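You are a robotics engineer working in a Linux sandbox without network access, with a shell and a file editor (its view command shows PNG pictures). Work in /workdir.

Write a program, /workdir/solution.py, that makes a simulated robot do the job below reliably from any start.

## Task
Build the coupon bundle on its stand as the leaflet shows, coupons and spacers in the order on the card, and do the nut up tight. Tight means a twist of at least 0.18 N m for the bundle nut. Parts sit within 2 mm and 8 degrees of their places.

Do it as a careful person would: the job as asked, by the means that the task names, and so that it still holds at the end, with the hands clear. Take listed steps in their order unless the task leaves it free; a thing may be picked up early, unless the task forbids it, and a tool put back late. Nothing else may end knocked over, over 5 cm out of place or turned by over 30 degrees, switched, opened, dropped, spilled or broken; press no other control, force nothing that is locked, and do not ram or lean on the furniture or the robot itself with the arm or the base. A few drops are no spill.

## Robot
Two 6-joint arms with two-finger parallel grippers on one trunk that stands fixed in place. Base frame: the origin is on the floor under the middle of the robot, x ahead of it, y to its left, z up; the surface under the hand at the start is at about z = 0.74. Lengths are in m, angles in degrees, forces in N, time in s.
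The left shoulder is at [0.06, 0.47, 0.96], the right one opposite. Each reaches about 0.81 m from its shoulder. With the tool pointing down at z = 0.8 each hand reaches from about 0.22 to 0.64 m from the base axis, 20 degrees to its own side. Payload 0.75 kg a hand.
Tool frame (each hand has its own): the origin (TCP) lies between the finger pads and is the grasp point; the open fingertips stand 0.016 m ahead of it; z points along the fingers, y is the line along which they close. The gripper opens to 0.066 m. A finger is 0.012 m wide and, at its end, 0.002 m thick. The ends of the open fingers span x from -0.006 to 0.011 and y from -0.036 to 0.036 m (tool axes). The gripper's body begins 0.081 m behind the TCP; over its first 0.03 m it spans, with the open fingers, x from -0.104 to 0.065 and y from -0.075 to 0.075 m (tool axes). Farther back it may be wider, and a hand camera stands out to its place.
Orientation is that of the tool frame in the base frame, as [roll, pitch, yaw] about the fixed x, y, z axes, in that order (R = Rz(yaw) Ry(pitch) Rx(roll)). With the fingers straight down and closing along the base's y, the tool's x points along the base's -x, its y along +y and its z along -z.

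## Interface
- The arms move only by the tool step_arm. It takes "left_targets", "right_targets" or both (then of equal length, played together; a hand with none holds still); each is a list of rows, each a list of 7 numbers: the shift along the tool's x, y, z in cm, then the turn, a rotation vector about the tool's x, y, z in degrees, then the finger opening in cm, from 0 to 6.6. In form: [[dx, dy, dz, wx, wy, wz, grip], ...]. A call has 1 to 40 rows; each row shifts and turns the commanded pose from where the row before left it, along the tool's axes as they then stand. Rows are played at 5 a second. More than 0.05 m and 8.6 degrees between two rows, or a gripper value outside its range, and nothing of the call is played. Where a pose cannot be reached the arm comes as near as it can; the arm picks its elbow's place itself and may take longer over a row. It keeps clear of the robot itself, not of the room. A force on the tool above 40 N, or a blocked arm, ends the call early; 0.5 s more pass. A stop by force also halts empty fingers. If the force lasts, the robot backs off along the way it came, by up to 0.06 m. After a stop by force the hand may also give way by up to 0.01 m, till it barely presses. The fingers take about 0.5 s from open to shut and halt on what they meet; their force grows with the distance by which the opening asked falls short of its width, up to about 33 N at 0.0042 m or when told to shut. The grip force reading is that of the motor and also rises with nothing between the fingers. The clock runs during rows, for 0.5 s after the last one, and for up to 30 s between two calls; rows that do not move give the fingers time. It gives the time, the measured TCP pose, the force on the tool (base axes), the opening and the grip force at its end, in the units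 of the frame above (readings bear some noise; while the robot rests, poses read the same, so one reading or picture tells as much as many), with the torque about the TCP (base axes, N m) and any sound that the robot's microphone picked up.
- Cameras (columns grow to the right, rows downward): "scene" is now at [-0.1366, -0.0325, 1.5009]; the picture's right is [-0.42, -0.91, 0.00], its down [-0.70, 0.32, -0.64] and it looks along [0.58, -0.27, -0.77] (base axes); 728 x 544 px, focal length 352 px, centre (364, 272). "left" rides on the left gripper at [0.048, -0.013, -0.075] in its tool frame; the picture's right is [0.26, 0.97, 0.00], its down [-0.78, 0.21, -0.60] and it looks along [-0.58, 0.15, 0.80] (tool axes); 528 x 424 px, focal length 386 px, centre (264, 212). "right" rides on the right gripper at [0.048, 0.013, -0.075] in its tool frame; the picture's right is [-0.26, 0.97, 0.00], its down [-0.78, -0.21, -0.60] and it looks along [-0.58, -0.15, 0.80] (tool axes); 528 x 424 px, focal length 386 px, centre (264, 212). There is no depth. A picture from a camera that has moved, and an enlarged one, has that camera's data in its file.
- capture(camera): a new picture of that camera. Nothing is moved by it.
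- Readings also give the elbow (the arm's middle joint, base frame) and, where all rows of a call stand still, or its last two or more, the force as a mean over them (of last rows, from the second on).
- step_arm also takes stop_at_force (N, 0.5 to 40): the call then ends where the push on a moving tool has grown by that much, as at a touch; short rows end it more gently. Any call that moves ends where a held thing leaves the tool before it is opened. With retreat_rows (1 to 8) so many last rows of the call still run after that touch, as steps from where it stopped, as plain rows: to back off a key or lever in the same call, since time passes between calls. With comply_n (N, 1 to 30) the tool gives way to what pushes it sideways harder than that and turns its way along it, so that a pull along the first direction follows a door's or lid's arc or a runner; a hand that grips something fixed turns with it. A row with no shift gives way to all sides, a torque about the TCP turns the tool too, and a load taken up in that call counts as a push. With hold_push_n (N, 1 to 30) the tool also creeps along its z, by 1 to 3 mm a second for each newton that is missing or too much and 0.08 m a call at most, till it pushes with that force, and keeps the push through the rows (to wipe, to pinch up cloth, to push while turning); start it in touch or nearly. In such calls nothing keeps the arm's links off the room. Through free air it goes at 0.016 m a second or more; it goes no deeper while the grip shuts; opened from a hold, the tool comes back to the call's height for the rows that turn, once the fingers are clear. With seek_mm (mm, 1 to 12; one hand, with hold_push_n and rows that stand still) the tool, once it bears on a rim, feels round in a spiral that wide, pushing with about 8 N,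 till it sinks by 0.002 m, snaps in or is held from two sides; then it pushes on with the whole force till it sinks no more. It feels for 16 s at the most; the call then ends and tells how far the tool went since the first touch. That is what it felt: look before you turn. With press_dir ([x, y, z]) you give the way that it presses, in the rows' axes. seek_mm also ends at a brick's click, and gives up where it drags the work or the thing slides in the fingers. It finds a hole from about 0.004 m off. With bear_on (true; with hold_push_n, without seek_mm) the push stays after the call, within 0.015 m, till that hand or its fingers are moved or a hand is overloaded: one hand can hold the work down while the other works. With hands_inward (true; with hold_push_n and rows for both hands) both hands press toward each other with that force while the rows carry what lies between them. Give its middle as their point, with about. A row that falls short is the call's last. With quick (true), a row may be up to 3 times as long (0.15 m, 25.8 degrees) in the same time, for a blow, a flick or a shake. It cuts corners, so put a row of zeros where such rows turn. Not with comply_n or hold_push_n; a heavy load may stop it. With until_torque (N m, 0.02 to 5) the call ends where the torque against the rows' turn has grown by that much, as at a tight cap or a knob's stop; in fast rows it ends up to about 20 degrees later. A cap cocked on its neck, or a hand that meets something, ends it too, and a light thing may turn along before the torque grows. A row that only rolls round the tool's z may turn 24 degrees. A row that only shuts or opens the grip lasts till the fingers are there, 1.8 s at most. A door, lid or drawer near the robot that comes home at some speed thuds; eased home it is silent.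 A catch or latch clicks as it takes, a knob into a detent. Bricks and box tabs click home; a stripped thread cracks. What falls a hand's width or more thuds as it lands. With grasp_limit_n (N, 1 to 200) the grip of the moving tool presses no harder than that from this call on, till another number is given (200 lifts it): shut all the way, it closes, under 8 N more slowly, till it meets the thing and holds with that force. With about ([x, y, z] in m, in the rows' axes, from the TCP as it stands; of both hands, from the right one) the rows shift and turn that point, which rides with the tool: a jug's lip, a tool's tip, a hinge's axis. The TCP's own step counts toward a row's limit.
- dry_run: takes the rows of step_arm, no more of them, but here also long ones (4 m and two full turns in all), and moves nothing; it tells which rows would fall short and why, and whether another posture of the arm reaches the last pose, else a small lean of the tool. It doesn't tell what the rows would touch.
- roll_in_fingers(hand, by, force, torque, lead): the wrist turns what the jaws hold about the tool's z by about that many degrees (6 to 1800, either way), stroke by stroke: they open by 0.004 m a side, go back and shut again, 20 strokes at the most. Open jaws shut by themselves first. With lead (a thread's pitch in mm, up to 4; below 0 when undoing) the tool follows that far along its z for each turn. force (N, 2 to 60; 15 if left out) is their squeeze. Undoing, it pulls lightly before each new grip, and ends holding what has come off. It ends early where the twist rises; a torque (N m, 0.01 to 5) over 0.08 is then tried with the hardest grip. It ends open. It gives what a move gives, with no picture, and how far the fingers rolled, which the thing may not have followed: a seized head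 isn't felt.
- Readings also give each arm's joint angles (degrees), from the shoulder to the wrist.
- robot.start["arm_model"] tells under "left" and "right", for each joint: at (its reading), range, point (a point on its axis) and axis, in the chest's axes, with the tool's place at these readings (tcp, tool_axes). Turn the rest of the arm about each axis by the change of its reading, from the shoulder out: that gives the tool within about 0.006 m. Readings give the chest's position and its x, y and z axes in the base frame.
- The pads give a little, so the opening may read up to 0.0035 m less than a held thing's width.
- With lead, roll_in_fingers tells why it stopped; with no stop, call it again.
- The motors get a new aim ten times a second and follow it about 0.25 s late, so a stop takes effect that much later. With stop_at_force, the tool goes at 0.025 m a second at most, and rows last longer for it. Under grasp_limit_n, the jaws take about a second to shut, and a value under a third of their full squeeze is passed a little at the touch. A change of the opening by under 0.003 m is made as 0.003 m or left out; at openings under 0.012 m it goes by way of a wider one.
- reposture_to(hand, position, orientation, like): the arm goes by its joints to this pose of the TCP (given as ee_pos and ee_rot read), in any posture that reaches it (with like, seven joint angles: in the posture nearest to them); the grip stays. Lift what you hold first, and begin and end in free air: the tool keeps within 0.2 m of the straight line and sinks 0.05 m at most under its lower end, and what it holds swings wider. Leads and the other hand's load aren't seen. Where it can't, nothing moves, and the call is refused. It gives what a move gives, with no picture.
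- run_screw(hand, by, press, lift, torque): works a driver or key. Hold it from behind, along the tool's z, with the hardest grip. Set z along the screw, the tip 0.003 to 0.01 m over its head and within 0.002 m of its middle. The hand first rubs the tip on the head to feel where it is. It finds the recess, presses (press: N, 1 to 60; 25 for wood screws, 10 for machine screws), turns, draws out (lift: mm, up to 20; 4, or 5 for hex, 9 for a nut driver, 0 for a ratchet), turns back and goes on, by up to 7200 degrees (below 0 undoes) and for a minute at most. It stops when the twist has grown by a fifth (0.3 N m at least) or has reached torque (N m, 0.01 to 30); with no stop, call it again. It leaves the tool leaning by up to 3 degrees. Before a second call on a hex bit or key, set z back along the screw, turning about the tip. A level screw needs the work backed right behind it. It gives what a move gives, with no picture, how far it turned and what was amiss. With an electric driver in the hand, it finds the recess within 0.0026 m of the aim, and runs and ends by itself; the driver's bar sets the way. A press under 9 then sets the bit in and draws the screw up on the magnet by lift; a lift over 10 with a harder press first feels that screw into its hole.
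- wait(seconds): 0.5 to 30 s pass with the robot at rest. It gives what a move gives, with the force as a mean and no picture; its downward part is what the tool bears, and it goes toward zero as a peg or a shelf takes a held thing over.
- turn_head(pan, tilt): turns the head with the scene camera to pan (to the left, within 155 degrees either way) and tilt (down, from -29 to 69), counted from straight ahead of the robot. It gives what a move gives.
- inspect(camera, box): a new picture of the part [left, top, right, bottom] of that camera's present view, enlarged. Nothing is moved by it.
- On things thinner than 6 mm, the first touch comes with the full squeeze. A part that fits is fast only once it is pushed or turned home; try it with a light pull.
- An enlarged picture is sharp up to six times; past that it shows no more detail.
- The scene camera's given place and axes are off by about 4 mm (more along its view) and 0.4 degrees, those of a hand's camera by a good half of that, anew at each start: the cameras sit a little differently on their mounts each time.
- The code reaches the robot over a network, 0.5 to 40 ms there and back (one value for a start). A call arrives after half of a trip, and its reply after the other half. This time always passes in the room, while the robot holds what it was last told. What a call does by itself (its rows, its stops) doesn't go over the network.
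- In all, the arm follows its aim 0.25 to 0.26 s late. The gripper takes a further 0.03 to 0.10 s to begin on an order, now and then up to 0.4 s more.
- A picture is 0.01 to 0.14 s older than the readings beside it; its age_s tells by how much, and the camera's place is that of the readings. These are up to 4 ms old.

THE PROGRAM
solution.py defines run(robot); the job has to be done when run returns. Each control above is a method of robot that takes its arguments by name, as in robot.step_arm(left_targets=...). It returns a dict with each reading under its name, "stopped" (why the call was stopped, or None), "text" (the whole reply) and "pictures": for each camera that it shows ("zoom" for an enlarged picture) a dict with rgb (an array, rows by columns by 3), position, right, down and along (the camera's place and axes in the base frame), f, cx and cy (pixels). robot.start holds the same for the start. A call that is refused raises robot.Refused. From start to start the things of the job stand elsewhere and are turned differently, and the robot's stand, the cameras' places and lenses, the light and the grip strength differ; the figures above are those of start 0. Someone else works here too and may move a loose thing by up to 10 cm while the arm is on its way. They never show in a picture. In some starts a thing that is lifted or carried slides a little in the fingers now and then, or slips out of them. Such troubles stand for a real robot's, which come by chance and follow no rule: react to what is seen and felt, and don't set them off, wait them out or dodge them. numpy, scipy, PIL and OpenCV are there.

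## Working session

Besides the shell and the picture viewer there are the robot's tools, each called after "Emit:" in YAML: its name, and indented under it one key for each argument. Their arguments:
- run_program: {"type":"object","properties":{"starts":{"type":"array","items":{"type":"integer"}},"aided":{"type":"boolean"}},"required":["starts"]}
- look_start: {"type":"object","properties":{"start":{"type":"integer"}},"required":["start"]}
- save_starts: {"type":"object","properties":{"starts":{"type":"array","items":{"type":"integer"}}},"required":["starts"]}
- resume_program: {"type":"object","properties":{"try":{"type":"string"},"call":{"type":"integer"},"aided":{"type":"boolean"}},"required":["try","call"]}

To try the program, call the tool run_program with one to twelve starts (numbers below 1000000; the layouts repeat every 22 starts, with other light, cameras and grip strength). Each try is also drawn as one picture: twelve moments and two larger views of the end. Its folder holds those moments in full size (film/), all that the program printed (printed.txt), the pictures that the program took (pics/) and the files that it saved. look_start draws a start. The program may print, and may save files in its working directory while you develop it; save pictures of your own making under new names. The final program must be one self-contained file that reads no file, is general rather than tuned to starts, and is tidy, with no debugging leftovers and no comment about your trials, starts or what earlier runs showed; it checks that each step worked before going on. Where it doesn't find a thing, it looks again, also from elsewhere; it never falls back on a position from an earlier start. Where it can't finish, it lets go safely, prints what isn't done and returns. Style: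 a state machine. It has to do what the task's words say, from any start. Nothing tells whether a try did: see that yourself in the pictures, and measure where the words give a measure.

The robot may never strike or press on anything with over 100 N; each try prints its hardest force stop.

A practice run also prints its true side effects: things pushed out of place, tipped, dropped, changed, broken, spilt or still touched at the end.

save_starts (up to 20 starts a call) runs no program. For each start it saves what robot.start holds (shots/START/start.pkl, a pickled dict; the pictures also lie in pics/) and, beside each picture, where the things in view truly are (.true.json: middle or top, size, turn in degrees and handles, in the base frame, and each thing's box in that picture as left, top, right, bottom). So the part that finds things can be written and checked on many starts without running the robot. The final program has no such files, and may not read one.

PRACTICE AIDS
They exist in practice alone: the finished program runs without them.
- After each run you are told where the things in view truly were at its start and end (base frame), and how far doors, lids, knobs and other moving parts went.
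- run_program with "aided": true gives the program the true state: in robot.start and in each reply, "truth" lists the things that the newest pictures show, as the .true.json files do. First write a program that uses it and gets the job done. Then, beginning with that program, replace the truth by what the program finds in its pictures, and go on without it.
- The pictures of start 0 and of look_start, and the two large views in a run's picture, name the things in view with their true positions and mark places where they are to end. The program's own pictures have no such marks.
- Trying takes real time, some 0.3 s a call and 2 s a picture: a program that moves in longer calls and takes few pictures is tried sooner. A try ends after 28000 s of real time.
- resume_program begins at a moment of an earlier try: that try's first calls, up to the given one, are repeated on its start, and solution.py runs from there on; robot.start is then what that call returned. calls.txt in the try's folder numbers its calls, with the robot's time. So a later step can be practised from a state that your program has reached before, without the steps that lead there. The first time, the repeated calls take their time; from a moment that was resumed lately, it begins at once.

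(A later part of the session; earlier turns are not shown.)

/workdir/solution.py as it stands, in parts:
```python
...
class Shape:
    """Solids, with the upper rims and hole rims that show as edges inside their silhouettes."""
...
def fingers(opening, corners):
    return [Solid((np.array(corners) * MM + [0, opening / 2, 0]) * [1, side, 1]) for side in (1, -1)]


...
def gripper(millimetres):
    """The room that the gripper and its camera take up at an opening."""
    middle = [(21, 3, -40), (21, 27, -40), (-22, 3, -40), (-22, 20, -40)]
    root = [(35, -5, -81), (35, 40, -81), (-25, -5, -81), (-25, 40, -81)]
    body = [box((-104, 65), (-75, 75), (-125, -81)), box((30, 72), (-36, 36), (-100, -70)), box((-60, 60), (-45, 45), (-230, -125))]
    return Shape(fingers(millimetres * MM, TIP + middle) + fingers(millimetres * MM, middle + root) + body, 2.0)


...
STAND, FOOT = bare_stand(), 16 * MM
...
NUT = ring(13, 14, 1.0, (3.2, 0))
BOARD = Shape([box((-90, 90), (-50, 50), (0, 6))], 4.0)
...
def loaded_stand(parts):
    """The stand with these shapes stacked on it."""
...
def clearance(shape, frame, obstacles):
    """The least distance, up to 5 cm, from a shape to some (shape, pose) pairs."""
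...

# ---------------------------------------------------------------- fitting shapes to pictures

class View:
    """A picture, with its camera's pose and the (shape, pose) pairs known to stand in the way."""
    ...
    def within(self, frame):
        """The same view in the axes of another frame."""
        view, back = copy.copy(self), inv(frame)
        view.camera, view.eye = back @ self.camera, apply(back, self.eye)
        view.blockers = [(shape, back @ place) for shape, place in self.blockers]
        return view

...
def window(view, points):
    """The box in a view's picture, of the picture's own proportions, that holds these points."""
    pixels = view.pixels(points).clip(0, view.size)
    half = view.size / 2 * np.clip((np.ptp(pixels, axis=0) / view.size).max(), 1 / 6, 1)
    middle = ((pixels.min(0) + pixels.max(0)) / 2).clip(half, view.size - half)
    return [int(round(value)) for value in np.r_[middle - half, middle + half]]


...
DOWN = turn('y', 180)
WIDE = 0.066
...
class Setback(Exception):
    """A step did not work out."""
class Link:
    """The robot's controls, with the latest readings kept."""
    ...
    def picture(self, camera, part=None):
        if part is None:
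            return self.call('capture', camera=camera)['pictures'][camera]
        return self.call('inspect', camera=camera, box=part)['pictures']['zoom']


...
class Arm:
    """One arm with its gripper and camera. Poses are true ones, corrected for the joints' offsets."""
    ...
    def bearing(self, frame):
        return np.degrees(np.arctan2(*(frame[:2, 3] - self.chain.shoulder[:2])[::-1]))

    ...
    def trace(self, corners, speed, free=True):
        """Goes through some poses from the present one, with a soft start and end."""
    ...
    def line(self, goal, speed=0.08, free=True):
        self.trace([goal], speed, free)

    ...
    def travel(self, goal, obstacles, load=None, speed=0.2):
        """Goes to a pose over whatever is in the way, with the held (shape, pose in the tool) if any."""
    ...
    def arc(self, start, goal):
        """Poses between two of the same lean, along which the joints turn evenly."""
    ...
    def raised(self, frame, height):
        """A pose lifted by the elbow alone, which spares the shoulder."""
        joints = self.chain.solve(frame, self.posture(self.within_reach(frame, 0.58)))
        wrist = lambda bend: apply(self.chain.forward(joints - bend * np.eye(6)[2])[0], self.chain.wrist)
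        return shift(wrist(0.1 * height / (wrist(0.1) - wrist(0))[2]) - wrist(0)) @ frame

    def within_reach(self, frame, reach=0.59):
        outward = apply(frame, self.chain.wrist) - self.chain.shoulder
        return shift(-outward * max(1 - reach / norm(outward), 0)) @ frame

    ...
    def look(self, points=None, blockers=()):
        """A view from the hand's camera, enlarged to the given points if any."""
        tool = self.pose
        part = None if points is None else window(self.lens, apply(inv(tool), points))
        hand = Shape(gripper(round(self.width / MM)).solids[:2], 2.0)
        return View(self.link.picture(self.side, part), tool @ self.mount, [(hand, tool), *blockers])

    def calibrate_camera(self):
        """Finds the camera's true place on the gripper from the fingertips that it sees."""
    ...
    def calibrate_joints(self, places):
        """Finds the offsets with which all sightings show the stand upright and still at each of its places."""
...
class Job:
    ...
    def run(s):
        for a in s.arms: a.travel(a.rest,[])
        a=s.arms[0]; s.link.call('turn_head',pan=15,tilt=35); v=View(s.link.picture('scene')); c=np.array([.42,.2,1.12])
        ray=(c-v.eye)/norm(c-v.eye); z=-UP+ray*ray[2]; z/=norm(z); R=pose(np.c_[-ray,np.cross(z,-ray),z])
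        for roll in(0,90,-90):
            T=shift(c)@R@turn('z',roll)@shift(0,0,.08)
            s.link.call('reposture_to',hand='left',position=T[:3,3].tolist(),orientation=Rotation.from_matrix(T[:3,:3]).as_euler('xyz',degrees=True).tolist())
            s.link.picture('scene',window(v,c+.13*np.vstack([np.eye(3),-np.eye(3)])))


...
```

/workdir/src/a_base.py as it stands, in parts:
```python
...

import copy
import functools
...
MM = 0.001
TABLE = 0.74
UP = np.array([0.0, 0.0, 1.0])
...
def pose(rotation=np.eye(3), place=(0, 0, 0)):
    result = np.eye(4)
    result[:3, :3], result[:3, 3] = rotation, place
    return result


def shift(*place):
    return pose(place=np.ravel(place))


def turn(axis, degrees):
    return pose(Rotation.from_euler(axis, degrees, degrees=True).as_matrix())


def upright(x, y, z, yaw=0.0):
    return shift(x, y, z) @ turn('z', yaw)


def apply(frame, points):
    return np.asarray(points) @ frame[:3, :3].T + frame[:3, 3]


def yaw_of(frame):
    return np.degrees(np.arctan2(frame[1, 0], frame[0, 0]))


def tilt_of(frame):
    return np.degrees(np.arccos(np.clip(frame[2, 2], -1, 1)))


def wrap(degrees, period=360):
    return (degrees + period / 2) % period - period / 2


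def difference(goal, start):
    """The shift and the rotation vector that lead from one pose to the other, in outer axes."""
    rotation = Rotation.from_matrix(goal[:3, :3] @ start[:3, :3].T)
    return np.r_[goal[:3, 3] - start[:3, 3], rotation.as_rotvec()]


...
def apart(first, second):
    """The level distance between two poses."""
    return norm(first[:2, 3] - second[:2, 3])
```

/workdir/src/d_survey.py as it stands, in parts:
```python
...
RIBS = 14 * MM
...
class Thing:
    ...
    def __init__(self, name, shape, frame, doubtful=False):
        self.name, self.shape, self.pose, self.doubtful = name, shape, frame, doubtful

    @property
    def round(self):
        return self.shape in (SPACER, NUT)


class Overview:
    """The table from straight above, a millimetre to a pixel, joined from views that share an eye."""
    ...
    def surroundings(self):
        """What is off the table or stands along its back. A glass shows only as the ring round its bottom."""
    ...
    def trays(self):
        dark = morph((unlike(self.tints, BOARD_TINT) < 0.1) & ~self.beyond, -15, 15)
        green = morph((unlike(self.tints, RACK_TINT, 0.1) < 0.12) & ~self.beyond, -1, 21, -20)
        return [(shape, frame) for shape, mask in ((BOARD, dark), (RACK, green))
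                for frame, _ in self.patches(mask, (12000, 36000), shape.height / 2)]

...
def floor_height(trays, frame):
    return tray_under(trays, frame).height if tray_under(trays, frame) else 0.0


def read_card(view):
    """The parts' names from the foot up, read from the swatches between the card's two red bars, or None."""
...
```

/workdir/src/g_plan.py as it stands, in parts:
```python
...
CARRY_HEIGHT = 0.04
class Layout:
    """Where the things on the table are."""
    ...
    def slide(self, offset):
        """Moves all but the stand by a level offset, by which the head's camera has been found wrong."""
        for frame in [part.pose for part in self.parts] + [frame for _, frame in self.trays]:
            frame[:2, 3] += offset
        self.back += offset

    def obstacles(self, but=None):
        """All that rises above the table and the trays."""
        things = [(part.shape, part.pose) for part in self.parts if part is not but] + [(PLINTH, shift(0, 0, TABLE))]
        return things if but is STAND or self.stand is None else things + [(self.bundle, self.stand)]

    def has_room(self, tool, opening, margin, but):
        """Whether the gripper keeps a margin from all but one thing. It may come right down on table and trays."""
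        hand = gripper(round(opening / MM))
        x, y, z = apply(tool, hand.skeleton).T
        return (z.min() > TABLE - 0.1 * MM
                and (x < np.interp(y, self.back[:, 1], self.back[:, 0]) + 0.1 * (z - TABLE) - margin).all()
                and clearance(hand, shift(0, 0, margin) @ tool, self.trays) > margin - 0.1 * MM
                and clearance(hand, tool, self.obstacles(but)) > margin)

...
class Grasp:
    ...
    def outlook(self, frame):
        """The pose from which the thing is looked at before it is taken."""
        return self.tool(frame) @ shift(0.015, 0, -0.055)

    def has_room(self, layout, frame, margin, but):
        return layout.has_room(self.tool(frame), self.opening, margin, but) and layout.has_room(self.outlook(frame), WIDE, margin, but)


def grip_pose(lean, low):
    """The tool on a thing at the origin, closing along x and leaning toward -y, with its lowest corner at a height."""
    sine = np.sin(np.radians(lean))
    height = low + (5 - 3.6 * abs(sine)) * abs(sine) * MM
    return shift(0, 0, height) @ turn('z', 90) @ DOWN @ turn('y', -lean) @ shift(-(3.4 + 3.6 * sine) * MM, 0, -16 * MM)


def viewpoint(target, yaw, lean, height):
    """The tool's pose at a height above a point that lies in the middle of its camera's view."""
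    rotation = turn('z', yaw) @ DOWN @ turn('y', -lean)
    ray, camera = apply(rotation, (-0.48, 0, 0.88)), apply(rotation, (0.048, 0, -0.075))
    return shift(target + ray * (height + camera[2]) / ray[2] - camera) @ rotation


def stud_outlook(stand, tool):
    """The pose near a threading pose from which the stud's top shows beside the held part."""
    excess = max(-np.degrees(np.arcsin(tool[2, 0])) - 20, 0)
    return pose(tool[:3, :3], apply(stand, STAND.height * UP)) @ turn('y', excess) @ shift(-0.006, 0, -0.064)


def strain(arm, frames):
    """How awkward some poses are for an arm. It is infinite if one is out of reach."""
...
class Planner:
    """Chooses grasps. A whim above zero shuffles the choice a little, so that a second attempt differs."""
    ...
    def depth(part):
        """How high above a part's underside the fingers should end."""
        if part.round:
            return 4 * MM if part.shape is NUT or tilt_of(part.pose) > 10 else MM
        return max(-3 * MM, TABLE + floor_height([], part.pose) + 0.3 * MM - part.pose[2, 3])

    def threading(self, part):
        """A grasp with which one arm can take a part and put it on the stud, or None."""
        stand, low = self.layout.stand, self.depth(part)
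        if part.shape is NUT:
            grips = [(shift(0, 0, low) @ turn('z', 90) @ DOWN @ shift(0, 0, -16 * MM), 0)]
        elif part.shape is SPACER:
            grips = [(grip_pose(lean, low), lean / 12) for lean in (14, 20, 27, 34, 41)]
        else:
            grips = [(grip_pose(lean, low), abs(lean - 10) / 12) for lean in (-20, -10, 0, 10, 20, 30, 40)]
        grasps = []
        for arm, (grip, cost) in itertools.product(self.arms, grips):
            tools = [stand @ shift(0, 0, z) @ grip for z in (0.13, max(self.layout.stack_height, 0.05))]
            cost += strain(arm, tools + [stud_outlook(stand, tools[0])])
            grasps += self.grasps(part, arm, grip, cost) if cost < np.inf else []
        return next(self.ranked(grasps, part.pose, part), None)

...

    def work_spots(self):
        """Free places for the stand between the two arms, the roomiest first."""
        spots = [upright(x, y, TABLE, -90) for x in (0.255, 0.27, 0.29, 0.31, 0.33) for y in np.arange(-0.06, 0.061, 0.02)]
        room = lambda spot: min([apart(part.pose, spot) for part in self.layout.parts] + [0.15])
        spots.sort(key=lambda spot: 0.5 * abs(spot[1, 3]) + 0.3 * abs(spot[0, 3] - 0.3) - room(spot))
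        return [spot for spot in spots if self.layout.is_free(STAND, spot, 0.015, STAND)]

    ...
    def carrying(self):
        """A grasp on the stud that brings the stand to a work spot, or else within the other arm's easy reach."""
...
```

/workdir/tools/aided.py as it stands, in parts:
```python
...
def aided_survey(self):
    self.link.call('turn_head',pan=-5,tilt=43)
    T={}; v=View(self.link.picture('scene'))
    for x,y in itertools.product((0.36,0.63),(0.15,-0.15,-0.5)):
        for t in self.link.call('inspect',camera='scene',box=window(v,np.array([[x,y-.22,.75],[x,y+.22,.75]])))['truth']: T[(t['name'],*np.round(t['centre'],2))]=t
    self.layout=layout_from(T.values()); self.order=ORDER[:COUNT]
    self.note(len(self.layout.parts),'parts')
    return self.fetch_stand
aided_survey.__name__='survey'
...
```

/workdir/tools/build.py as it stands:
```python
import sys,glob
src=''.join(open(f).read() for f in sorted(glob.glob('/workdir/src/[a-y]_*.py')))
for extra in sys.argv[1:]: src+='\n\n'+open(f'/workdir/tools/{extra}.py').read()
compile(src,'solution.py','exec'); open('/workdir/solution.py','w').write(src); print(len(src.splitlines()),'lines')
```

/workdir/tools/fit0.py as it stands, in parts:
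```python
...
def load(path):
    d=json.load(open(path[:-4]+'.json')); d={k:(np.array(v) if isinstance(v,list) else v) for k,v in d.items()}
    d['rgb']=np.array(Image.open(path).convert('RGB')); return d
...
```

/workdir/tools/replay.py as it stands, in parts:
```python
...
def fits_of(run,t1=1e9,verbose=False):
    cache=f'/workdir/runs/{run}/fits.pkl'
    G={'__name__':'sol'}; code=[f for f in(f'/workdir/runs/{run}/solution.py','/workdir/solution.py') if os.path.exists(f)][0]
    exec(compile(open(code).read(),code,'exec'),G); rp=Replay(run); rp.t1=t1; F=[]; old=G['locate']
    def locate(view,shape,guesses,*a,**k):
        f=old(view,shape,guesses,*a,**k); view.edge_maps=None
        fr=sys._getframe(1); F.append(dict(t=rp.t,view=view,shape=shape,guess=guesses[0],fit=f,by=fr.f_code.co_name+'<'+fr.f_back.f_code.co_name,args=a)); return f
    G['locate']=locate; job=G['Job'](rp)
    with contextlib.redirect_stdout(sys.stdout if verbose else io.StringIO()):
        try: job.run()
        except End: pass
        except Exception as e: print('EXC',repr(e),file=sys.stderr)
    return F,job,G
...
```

```bash
cd /workdir && python3 - <<'EOF'
s=open('/workdir/src/g_plan.py').read()
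s=s.replace('''        return max(-3 * MM, TABLE + floor_height([], part.pose) + 0.3 * MM - part.pose[2, 3])
''','''        return -3 * MM if part.pose[2, 3] > TABLE + RIBS - 4 * MM else 0.3 * MM
''')
s=s.replace('''    def work_spots(self):''','''    def taking(self, part):
        """The best way to take a part and whether it is a sure one. The last resort disregards the trays."""
        grasp = self.threading(part) or self.relay(part)
        if grasp:
            return grasp, True
        rough = copy.copy(self)
        rough.layout = copy.copy(self.layout)
        rough.layout.trays = []
        return rough.threading(part), False

    def work_spots(self):''')
s=s.replace('''            grips = [(grip_pose(lean, low), lean / 12) for lean in (14, 20, 27, 34, 41)]''','''            grips = [(grip_pose(lean, low), lean / 12) for lean in (14, 20, 27, 34, 41, 47)]''')
s=s.replace("(z.min() > TABLE - 0.1 * MM","(z.min() > TABLE - 2 * MM")
open('/workdir/src/g_plan.py','w').write(s)
s=open('/workdir/src/d_survey.py').read()
s=s.replace('''        self.name, self.shape, self.pose, self.doubtful = name, shape, frame, doubtful
''','''        self.name, self.shape, self.pose, self.doubtful = name, shape, frame, doubtful
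        self.examined = False
''')
open('/workdir/src/d_survey.py','w').write(s)
EOF
cat > src/h_job.py <<'EOF'


# ---------------------------------------------------------------- the job

SEEN = 0.5
STAND_MASS, PART_MASS = 0.64, 0.017
MOST_SETBACKS = 8


class Job:
    """A state machine: each state is a method that returns the next one, or raises a Setback."""

    def __init__(self, robot):
        self.link = Link(robot)
        self.arms = [Arm(self.link, side) for side in ('left', 'right')]
        self.layout = Layout()
        self.planner = Planner(self.arms, self.layout)
        self.order = None
        self.bias = np.zeros(2)       # from where the head's camera shows things to where the hands find them
        self.stand_shown = None       # where the head's camera shows the stand, till it is moved
        self.places = []              # all places at which the stand has stood
        self.ready = False            # whether the stand is between the arms and both have seen it there
        self.part = self.grasp = None
        self.held = None              # the pose in the tool of what was gripped, till it is let go
        self.missed = []              # places at which a hand did not find a part
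        self.setbacks, self.attempts = [], 0

    def run(self):
        state = self.prepare
        while state:
            try:
                state = state()
            except Setback as setback:
                self.setbacks.append(setback)
                self.planner.whim = len(self.setbacks) - 1
                state = self.recover if len(self.setbacks) <= MOST_SETBACKS else self.give_up

    @property
    def arm(self):
        return self.grasp.arm

    @property
    def wanted(self):
        return (self.order + ['nut'])[len(self.layout.stack)]

    # ------------------------------------------------ moving

    def park(self, but=None):
        for arm in self.arms:
            if arm is not but and apart(arm.pose, arm.rest) > 0.05:
                arm.opening = WIDE
                arm.travel(arm.rest, self.layout.obstacles(), speed=0.22)

    def above(self, height):
        """The tool's pose that holds the part on the stud's axis, at a height over the stand's underside."""
        return self.layout.stand @ shift(0, 0, height) @ inv(self.held)

    def held_height(self):
        return (self.arm.pose @ self.held)[2, 3] - self.layout.stand[2, 3]

    def withdraw(self, arm):
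        """Takes a hand straight up, if it is near the stud till it is over that."""
        tool, height = arm.pose, TABLE + 0.06
        if self.layout.stand is not None and apart(tool, self.layout.stand) < 0.1:
            height = TABLE + STAND.height + 0.04
        if tool[2, 3] < height:
            arm.line(arm.within_reach(shift(0, 0, height - tool[2, 3]) @ tool), 0.07, free=False)

    def let_go(self, opening):
        self.held = None
        self.arm.lead.load = 0.0
        self.arm.set_fingers(opening)
        self.withdraw(self.arm)

    def put_down(self, goal):
        """Sets the held part down at a pose."""
        arm, tool = self.arm, goal @ inv(self.held)
        lowest = apply(tool, gripper(round(arm.width / MM)).corners)[:, 2].min()
        tool = shift(0, 0, max(TABLE - lowest, 0) + 0.5 * MM) @ tool
        arm.travel(shift(0, 0, 0.02) @ tool, self.layout.obstacles(), (self.part.shape, self.held))
        arm.line(tool, 0.03)
        arm.settle(tool, (5 * MM, 1.5 * MM), tries=1)
        self.part.pose, self.part.examined = goal, False
        self.layout.parts.append(self.part)
        self.part = None
        self.let_go(self.grasp.opening)

    def carry_stand(self, goal):
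        """Swings the raised stand to a place and sets it down."""
        arm, tool = self.arm, goal @ inv(self.held)
        arm.trace(arm.arc(arm.pose, arm.raised(tool, CARRY_HEIGHT)), 0.09)
        arm.line(shift(0, 0, 0.008) @ tool, 0.04)
        arm.line(shift(0, 0, -2 * MM) @ tool, 0.015)
        arm.lead.load = 0.0
        arm.line(tool, 0.02, free=False)
        self.layout.stand = upright(*(arm.pose @ self.held)[:2, 3], TABLE, yaw_of(arm.pose @ self.held))
        self.places.append(self.layout.stand)
        self.stand_shown = None
        self.let_go(self.grasp.opening)
        arm.set_fingers(WIDE)

    # ------------------------------------------------ looking

    def correct_bias(self):
        if self.stand_shown is not None:
            offset = self.layout.stand[:2, 3] - self.stand_shown - self.bias
            self.bias += offset
            self.layout.slide(offset)

    def viewpoints(self, arm, target, height, ways):
        """Brings a hand's camera to look at a point from each of some (yaw, lean) in turn."""
        self.park(but=arm)
        for yaw, lean in ways:
            goal = viewpoint(target, arm.bearing(shift(target)) + yaw, lean, height)
            if strain(arm, [goal]) < np.inf and self.layout.has_room(goal, WIDE, 0.02, None):
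                arm.opening = WIDE
                arm.travel(goal, self.layout.obstacles())
                yield goal

    def find_stand(self, view, shape, doubt):
        """Fits the stand, allowing for a doubt of some millimetres in its place."""
        guess = self.layout.stand
        if doubt <= 8:
            return locate(view, shape, [guess], doubt * MM, (10, 10, 3, 1, 1, 5))
        steps = (-doubt / 7, 0, doubt / 7)
        guesses = [guess @ shift(0, 0, 2 * z * MM) @ turn('xyz', (a, b, c)) for a, b, c, z in itertools.product(steps, repeat=4)]
        return locate(view, shape, guesses, doubt * MM, (10, 10, 10, 3, 3, 5), 6)

    def sight_stand(self, arm, count):
        """Looks at the stand from several sides, which also shows how the arm's joints are off."""
        layout, seen = self.layout, 0
        ways = ((0, 10), (65, 10), (110, 0), (-65, 10), (0, 30), (-110, 0), (30, 22), (-30, 22), (0, 20), (20, 36), (-20, 36))
        for _ in self.viewpoints(arm, layout.stand[:3, 3] + 0.06 * UP, 0.11, ways):
            doubt = 28 if not arm.sightings else 16 if seen < 2 else 10
            fit = self.find_stand(arm.look(surroundings(STAND, layout.stand, doubt * MM)), layout.bundle, doubt)
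            if fit.score > SEEN:
                arm.sightings.append((arm.joints - arm.offsets, inv(arm.pose) @ fit.pose, len(self.places) - 1))
                layout.stand = arm.calibrate_joints(self.places)
                seen += 1
            if seen == count:
                break
        if seen < 2:
            raise Setback('the stand is not where it was seen')
        self.correct_bias()

    def find_part(self):
        """Fits the chosen part, first as lying level, then as leaning on something or lying on its side."""
        part, shape = self.part, self.part.shape
        view = self.arm.look(surroundings(shape, part.pose, 17 * MM), [(self.layout.bundle, self.layout.stand)])
        level = [upright(*part.pose[:2, 3], TABLE + height, yaw_of(part.pose)) for height in (0, BOARD.height if part.round else RIBS)]
        fit = locate(view, shape, [part.pose] if part.examined else level, 16 * MM, (10, 10, 3, 1.5, 1.5, 5), 4)
        if fit.score < 0.62 and not part.examined:
            tilts, middle = ((20, 40, 60, 90), TABLE + shape.radius) if part.round else ((10, 22), TABLE + RIBS)
            tilted = [upright(*part.pose[:2, 3], middle, yaw_of(part.pose) + way) @ turn('x', tilt) @ turn('z', -way) @ shift(0, 0, -shape.height / 2)
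                      for tilt in tilts for way in range(0, 360, 20 if part.round else 45)]
            other = locate(view, shape, tilted, 16 * MM, (10, 10, 4, 12, 12, 8), 8)
            fit = other if other.score > fit.score + 0.05 else fit
        if fit.score < SEEN:
            self.missed.append(part.pose.copy())
            raise Setback(f'the {part.name} is not where it was seen')
        return fit.pose if tilt_of(fit.pose) > 6 else upright(*fit.pose[:3, 3], yaw_of(fit.pose))

    def find_board(self):
        """Measures where the board's edge runs if the part is close to it."""
        for shape, frame in self.layout.trays:
            if shape is BOARD and np.abs((np.abs(apply(inv(frame), self.part.pose[:3, 3])) - shape.corners.max(0))[:2].max()) < 0.025:
                fit = locate(self.arm.look(), shape, [frame], 8 * MM, (5, 5, 1, 0.5, 0.5, 2))
                if fit.score > SEEN:
                    frame[:] = fit.pose

    def find_held(self):
        """Measures how the part lies in the fingers."""
        arm, shape = self.arm, self.part.shape
        view = arm.look(surroundings(shape, arm.pose @ self.held, 7 * MM)).within(arm.pose)
        swings = [shift(self.held[:3, 3]) @ turn('y', angle) @ pose(self.held[:3, :3]) for angle in (0, -10, 10)]
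        fit = locate(view, shape, swings, 6 * MM, (3, 0.4, 3, 1.5, 6, 1.5))
        if fit.score < 0.4:
            raise Setback(f'the {self.part.name} is not seen in the fingers')
        self.held = fit.pose

    def take_in(self, overview, bias):
        """Adds the parts that an overview shows and that are not known yet."""
        layout, back = self.layout, shift(*-bias, 0)
        for part in overview.parts([(shape, back @ frame) for shape, frame in layout.trays], (layout.bundle, back @ layout.stand)):
            part.pose[:2, 3] += bias
            known = [other for other in layout.parts if apart(other.pose, part.pose) < 0.015]
            if all(other.doubtful and not part.doubtful for other in known):
                layout.parts = [other for other in layout.parts if other not in known] + [part]

    def candidates(self):
        """The parts of the wanted kind, the surest first."""
        misses = lambda part: sum(apart(part.pose, place) < 0.02 for place in self.missed)
        parts = [part for part in self.layout.parts if part.name == self.wanted and misses(part) < 3]
        return sorted(parts, key=lambda part: (misses(part), part.doubtful, apart(part.pose, self.layout.stand)))

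    # ------------------------------------------------ states: getting ready

    def prepare(self):
        for arm in self.arms:
            arm.calibrate_camera()
        return self.read_order

    def read_order(self):
        self.park()
        for pan, tilt in ((-5, 43), (20, 35), (-25, 35)):
            self.link.call('turn_head', pan=pan, tilt=tilt)
            whole = View(self.link.picture('scene'))
            for y in (0.22, 0.45, -0.1, -0.45):
                corners = [(0.75, y + side, z) for side in (-0.37, 0.37) for z in (TABLE, TABLE + 0.28)]
                self.order = read_card(View(self.link.picture('scene', window(whole, corners))))
                if self.order:
                    return self.survey
        raise Setback('the card cannot be read')

    def survey(self):
        """Finds everything on the table with the head's camera."""
        layout = self.layout
        self.park()
        self.link.call('turn_head', pan=-5 + 3 * (len(self.setbacks) % 3), tilt=43)
        whole = View(self.link.picture('scene'))
        tiles = [[(x + a, y + b, TABLE) for a in (-0.17, 0.17) for b in (-0.18, 0.18)] for x in (0.36, 0.65) for y in (0.36, 0.02, -0.32, -0.62)]
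        overview = Overview([View(self.link.picture('scene', window(whole, tile))) for tile in tiles])
        fit = overview.stand(layout.bundle)
        if fit.score < 0.38:
            raise Setback('the stand is not found')
        self.stand_shown, stand = fit.pose[:2, 3], upright(*(fit.pose[:2, 3] + self.bias), TABLE, yaw_of(fit.pose))
        if self.ready and apart(stand, layout.stand) < 0.012 and abs(wrap(yaw_of(stand) - yaw_of(layout.stand))) < 5:
            self.bias = layout.stand[:2, 3] - self.stand_shown
        else:
            layout.stand, self.ready = stand, False
            self.places.append(stand)
        layout.trays = [(shape, shift(*self.bias, 0) @ frame) for shape, frame in overview.trays()]
        layout.back, layout.parts = overview.back() + self.bias, []
        self.take_in(overview, self.bias)
        return self.choose if self.ready else self.fetch_stand

    def fetch_stand(self):
        """Brings the stand to where both arms can work on it, or a stage nearer to there."""
        layout = self.layout
        x, y, _ = layout.stand[:3, 3]
        if 0.235 < x < 0.35 and abs(y) < 0.075 and abs(wrap(yaw_of(layout.stand) + 90)) < 12:
            return self.meet_stand
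        self.part, self.grasp = None, self.planner.carrying()
        if not self.grasp:
            raise Setback('there is no way to bring the stand between the arms')
        arm = self.arm
        self.sight_stand(arm, 3)
        tool = self.grasp.tool(layout.stand)
        arm.travel(arm.within_reach(self.grasp.outlook(layout.stand)), layout.obstacles())
        arm.opening = self.grasp.opening
        arm.line(tool @ shift(0, 0, -0.02))
        arm.line(tool)
        arm.settle(tool, (1.5 * MM, 2 * MM))
        arm.set_fingers(0)
        if not 2 * MM < arm.width < 8 * MM:
            raise Setback('the stud was missed')
        self.held = inv(arm.pose) @ layout.stand
        arm.lead.load = STAND_MASS + PART_MASS * len(layout.stack)
        arm.line(arm.raised(tool, CARRY_HEIGHT), 0.04)
        if self.held_height() < 0.025:
            arm.line(arm.raised(arm.pose, CARRY_HEIGHT - self.held_height()), 0.04)
        if self.held_height() < 0.022:
            raise Setback('the stand cannot be lifted')
        self.carry_stand(self.grasp.goal)
        return self.fetch_stand

    def meet_stand(self):
        """Lets each arm see the stand at its work spot."""
        for arm in sorted(self.arms, key=lambda arm: apart(arm.pose, self.layout.stand)):
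            self.sight_stand(arm, int(np.clip(7 - len(arm.sightings), 2, 5)))
        self.ready = True
        return self.survey if self.stand_shown is None else self.choose

    # ------------------------------------------------ states: one part

    def choose(self):
        for part in self.candidates():
            grasp, sure = self.planner.taking(part)
            if grasp:
                self.part, self.grasp, self.attempts = part, grasp, 0
                part.doubtful |= not sure
                return self.examine
        return self.look_around

    def look_around(self):
        """Searches the table with the hands' cameras, beginning round the stand."""
        if not self.setbacks:
            raise Setback(f'no {self.wanted} is found')
        layout, known = self.layout, self.candidates()
        stops = [(arm, layout.stand[:3, 3], yaw) for arm in self.arms for yaw in (0, 90, -90)]
        stops += [(self.arms[y < 0], np.array([x, y, TABLE]), 0) for y in (0.12, 0.35, -0.12, -0.35, -0.58) for x in (0.36, 0.58)]
        for arm, target, yaw in stops:
            for _ in self.viewpoints(arm, target, 0.2, [(yaw, -10)]):
                self.take_in(Overview([arm.look()]), np.zeros(2))
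                if any(part not in known and not part.doubtful for part in self.candidates()):
                    return self.choose
        if len(self.candidates()) > len(known):
            return self.choose
        raise Setback(f'no {self.wanted} is found within reach')

    def examine(self):
        """Looks at the chosen part from close by, and plans anew if it lies otherwise than thought."""
        part, arm = self.part, self.arm
        self.park(but=arm)
        arm.opening = WIDE
        arm.travel(self.grasp.outlook(part.pose), self.layout.obstacles())
        found = self.find_part()
        change = difference(found, part.pose)
        self.layout.slide(change[:2])
        otherwise = part.doubtful or abs(change[2]) > 3 * MM or norm(change[3:]) > np.radians(8)
        first, part.pose, part.examined = not part.examined, found, True
        if first and otherwise:
            self.find_board()
            return self.choose
        return self.pick

    def pick(self):
        part, grasp, arm = self.part, self.grasp, self.arm
        tool = grasp.tool(part.pose)
        span = np.ptp(apply(inv(grasp.grip), part.shape.corners)[:, 1])
        arm.opening = grasp.opening
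        arm.line(shift(0, 0, 0.016) @ tool)
        arm.settle(shift(0, 0, 0.016) @ tool, (1.5 * MM, 4 * MM))
        arm.line(tool, 0.04)
        arm.settle(tool, (1.8 * MM, MM), tries=2)
        arm.set_fingers(span - 8 * MM)
        if abs(arm.width - span + 1.5 * MM) > 3 * MM:
            raise Setback(f'the {part.name} was missed')
        self.held = inv(grasp.grip)
        self.held[[0, 2], 3] = (inv(arm.pose) @ part.pose @ grasp.twin)[[0, 2], 3]
        self.layout.parts.remove(part)
        self.withdraw(arm)
        return self.align if grasp.goal is None else self.relay

    def relay(self):
        """Puts the part down where it can be taken the right way."""
        self.find_held()
        self.put_down(self.grasp.goal)
        return self.choose

    def align(self):
        """Measures the part in the fingers and the stud below it."""
        arm, layout, part = self.arm, self.layout, self.part
        self.withdraw(arm)
        arm.travel(stud_outlook(layout.stand, self.above(STAND.height)), layout.obstacles(), (part.shape, self.held))
        self.find_held()
        upper = [layout.stand[:3, 3] + (x, y, z) for x in (-0.035, 0.035) for y in (-0.035, 0.035) for z in (0.07, 0.12)]
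        fit = self.find_stand(arm.look(np.array(upper), [(part.shape, arm.pose @ self.held)]), layout.bundle, 8)
        if fit.score < 0.4:
            raise Setback('the stand is not where it was seen')
        layout.stand = upright(*(apply(fit.pose, STAND.height * UP) - STAND.height * UP), yaw_of(fit.pose))
        return self.thread

    def thread(self):
        """Brings the part's hole over the stud's tip and lowers it."""
        arm, hover = self.arm, self.above(STAND.height + 4 * MM)
        arm.line(shift(0, 0, 6 * MM) @ hover, 0.05)
        arm.line(hover, 0.03)
        arm.settle(hover, (0.8 * MM, 2 * MM), self.held[:3, 3])
        if self.part.shape is NUT:
            return self.start_nut
        arm.line(self.above(STAND.height - 7 * MM), 0.02, free=False)
        if self.held_height() < STAND.height - 3.5 * MM:
            return self.lower
        self.attempts += 1
        if self.attempts > 3:
            raise Setback(f'the {self.part.name} does not go on the stud')
        return self.align

    def lower(self):
        """Takes the part down the stud as far as there is room for the hand, and lets go."""
        arm, layout = self.arm, self.layout
        opening = min(arm.width + 9 * MM, WIDE)
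        lowest, hand = STAND.height - 8 * MM, gripper(round(opening / MM))
        while lowest > layout.stack_height + 3 * MM and clearance(hand, self.above(lowest - MM), layout.obstacles()) > 2 * MM:
            lowest -= MM
        arm.line(self.above(max(lowest, STAND.height - 0.022)), 0.025, free=False)
        if lowest < STAND.height - 0.022:
            arm.line(self.above(lowest), 0.04, free=False)
        self.let_go(opening)
        return self.check

    def check(self):
        """Looks whether the part lies on top of the stack."""
        arm, layout, part = self.arm, self.layout, self.part
        self.part, height = None, layout.stack_height
        shape = loaded_stand(tuple(other.shape for other in layout.stack + [part]))
        yaw = wrap(yaw_of(arm.pose @ DOWN) - arm.bearing(layout.stand))
        for _ in self.viewpoints(arm, layout.stand[:3, 3] + (height + 0.01) * UP, 0.14 - height / 2, [(yaw, 15), (yaw / 3, 25), (-yaw / 2, 10)]):
            view = arm.look(surroundings(STAND, layout.stand, 5 * MM))
            stand = self.find_stand(view, shape, 8)
            seat = stand.pose @ shift(0, 0, height)
            view.blockers.append((Shape(STAND.solids[1:], 2), stand.pose))
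            fit = locate(view, part.shape, [seat], 2 * MM, (1, 1, 2, 2, 2, 4))
            error = difference(fit.pose, seat)
            if stand.score > 0.35 and fit.score > 0.45 and norm(error[:3]) < 2 * MM and norm(error[3:]) < np.radians(8):
                layout.stack.append(part)
                self.setbacks, self.planner.whim = [], 0.0
                return self.choose
        raise Setback(f'the {part.name} is not in its place on the stand')

    # ------------------------------------------------ states: the nut

    def start_nut(self):
        return None

    # ------------------------------------------------ states: trouble

    def free_hands(self):
        """Puts back what a hand still holds and gets it clear. Tells whether a part was lost from it."""
        gripped = self.held is not None
        if gripped and self.arm.width > self.arm.opening + 2.5 * MM:
            if self.part:
                self.withdraw(self.arm)
                self.put_down(self.part.pose @ self.grasp.twin)
            else:
                self.carry_stand(self.layout.stand)
            return False
        if self.grasp and self.arm.opening < WIDE:
            self.let_go(min(self.arm.width + 16 * MM, WIDE))
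        for arm in self.arms:
            self.withdraw(arm)
        return gripped and self.part is not None

    def recover(self):
        if self.free_hands() and apart(self.arm.pose, self.layout.stand) < 0.05:
            return self.check
        self.part = None
        return self.survey if self.order else self.read_order

    def give_up(self):
        for step in (self.free_hands, lambda: self.grasp and self.let_go(WIDE), self.park):
            with contextlib.suppress(Setback):
                step()
        missing = (self.order or [])[len(self.layout.stack):]
        print(f'Not done: {self.setbacks[-1]}. Not on the stand: {", ".join(missing) or "-"}. The nut is not tight.')


def run(robot):
    Job(robot).run()
EOF
sed -i 's/^import copy$/import contextlib\nimport copy/' src/a_base.py
cat > tools/record.py <<'EOF'
import pickle, traceback, time, sys, io, base64, zlib
np.set_printoptions(suppress=True, linewidth=200, precision=2)
SHAPES={k:v for k,v in list(globals().items()) if isinstance(v,Shape)}
NAMES={id(v):k for k,v in SHAPES.items()}
class Recorder:
    def __init__(s, robot): s.r=robot; s.start=robot.start; s.Refused=robot.Refused; s.log=[]; s.t=robot.start.get('time',0); s.pics=0
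    def __getattr__(s, name):
        def call(**kw):
            try: r=getattr(s.r,name)(**kw)
            except s.r.Refused as e:
                s.log.append((name,kw,str(e))); raise
            s.t=r.get('time',s.t); s.pics+=len(r.get('pictures',{}))
            s.log.append((name,kw,{**r,'pictures':{c:{k:v for k,v in p.items() if k!='rgb'} for c,p in r.get('pictures',{}).items()}})); return r
        return call
class Dump(pickle.Pickler):
    def persistent_id(s,o):
        if id(o) in NAMES: return NAMES[id(o)]
        if isinstance(o,Recorder): return 'robot'
        if isinstance(o,np.ndarray) and o.ndim==3 and o.shape[0]>200: return 'image'
class Load(pickle.Unpickler):
    def persistent_load(s,k): return REC[0] if k=='robot' else SHAPES.get(k)
    def find_class(s,m,n): return globals()[n] if n in ('Arm','Link','Lead','Chain','View','Layout','Planner','Thing','Grasp','Setback','Shape','Solid') else super().find_class(m,n)
REC=[None]; NOTES=[]; CHECK=[]; FITS=[]; RESUME=None
def note(*w): NOTES.append(f'{REC[0].t:6.1f} #{len(REC[0].log)} '+' '.join(str(x) for x in w))
mmdeg=lambda d:(np.asarray(d)*np.repeat([1000,57.3],3)).round(1)
_locate=locate
def locate(view,shape,guesses,*a,**k):
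    f=_locate(view,shape,guesses,*a,**k); fr=sys._getframe(1); by=fr.f_code.co_name+'<'+fr.f_back.f_code.co_name
    g=min(guesses,key=lambda g:norm(mmdeg(difference(f.pose,g))))
    if 'self' in fr.f_locals and not isinstance(fr.f_locals['self'],Overview):
        note('   fit',by,NAMES.get(id(shape),'bundle'),round(f.score,2),f.count,mmdeg(difference(f.pose,g)))
        FITS.append(dict(t=REC[0].t,call=len(REC[0].log),by=by,shape=shape,guesses=guesses[:1] if len(guesses)>4 else guesses,args=a,pose=f.pose,score=f.score,camera=view.camera,blockers=list(view.blockers)))
    return f
_settle=Arm.settle
def settle(s,goal,tol,point=(0,0,0),tries=5):
    n=len(REC[0].log); ok=_settle(s,goal,tol,point,tries); note('   settle',s.side,ok,len(REC[0].log)-n,((apply(s.pose,point)-apply(goal,point))*1000).round(1)); return ok
Arm.settle=settle
_fingers=Arm.set_fingers
def set_fingers(s,o):
    _fingers(s,o)
    if abs(s.width-s.opening)>.002: note('   fingers',s.side,round(o*1000,1),round(s.width*1000,1))
Arm.set_fingers=set_fingers
_hh=Job.held_height
def held_height(s):
    h=_hh(s); note('   height',mmdeg(difference(s.arm.pose@s.held,s.layout.stand))); return h
Job.held_height=held_height
def watch(name):
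    f=getattr(Job,name)
    def state(s):
        try:
            b=io.BytesIO(); Dump(b).dump(s.__dict__); CHECK.append((len(REC[0].log),name,b.getvalue()))
        except Exception as e: note('nodump',repr(e))
        extra=''
        if name in('examine',): g=s.grasp; extra=f'{s.part.name} {g.arm.side} {s.part.pose[:3,3].round(3).tolist()} lean {-np.degrees(np.arcsin(g.grip[2,0])):.0f} cost {g.cost:.1f} '+('relay' if g.goal is not None else '')
        note(name,extra)
        try: r=f(s)
        except Setback as e: note('SETBACK',e); print(f'{REC[0].t:.0f} {name}: {str(e)[:110]}'); raise
        if name=='survey': note('   ',len(s.layout.parts),'parts',[p.name for p in s.layout.parts if p.doubtful],'stand',s.layout.stand[:2,3].round(3).tolist(),round(yaw_of(s.layout.stand)),'bias',s.bias*1000)
        if name in('fetch_stand','meet_stand'): note('   stand',s.layout.stand[:2,3].round(3).tolist(),round(yaw_of(s.layout.stand)),*[np.degrees(a.offsets).round(1) for a in s.arms])
        return r
    setattr(Job,name,state)
_names=list(Job.__dict__)
for _n in _names[_names.index('prepare'):]:
    if callable(Job.__dict__[_n]) and _n not in('free_hands',) and Job.__dict__[_n].__code__.co_argcount==1: watch(_n)
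def run(robot):
    REC[0]=rec=Recorder(robot); t0=time.process_time(); t1=time.time(); job=None
    try:
        if RESUME:
            job=Job.__new__(Job); job.__dict__.update(Load(io.BytesIO(zlib.decompress(base64.b64decode(RESUME[1])))).load()); job.prepare=getattr(job,RESUME[0])
            for k,v in EXTRA.items(): job.__dict__.setdefault(k,v)
        else: job=Job(rec)
        job.run()
    except Exception: print(traceback.format_exc()[-900:])
    print('stack',job and len(job.layout.stack),'cpu',round(time.process_time()-t0),'wall',round(time.time()-t1))
    open('notes.txt','w').write('\n'.join(NOTES)+'\n')
    pickle.dump((rec.start,rec.log),open('rec.pkl','wb')); pickle.dump(CHECK,open('check.pkl','wb'))
    with open('fits.pkl','wb') as f: Dump(f).dump(FITS)
EXTRA={}
EOF
python3 tools/build.py record && python3 -c "
import runpy; runpy.run_path('/workdir/solution.py')" && python3 -m pyflakes solution.py 2>/dev/null | head
```

```text
1663 lines
```

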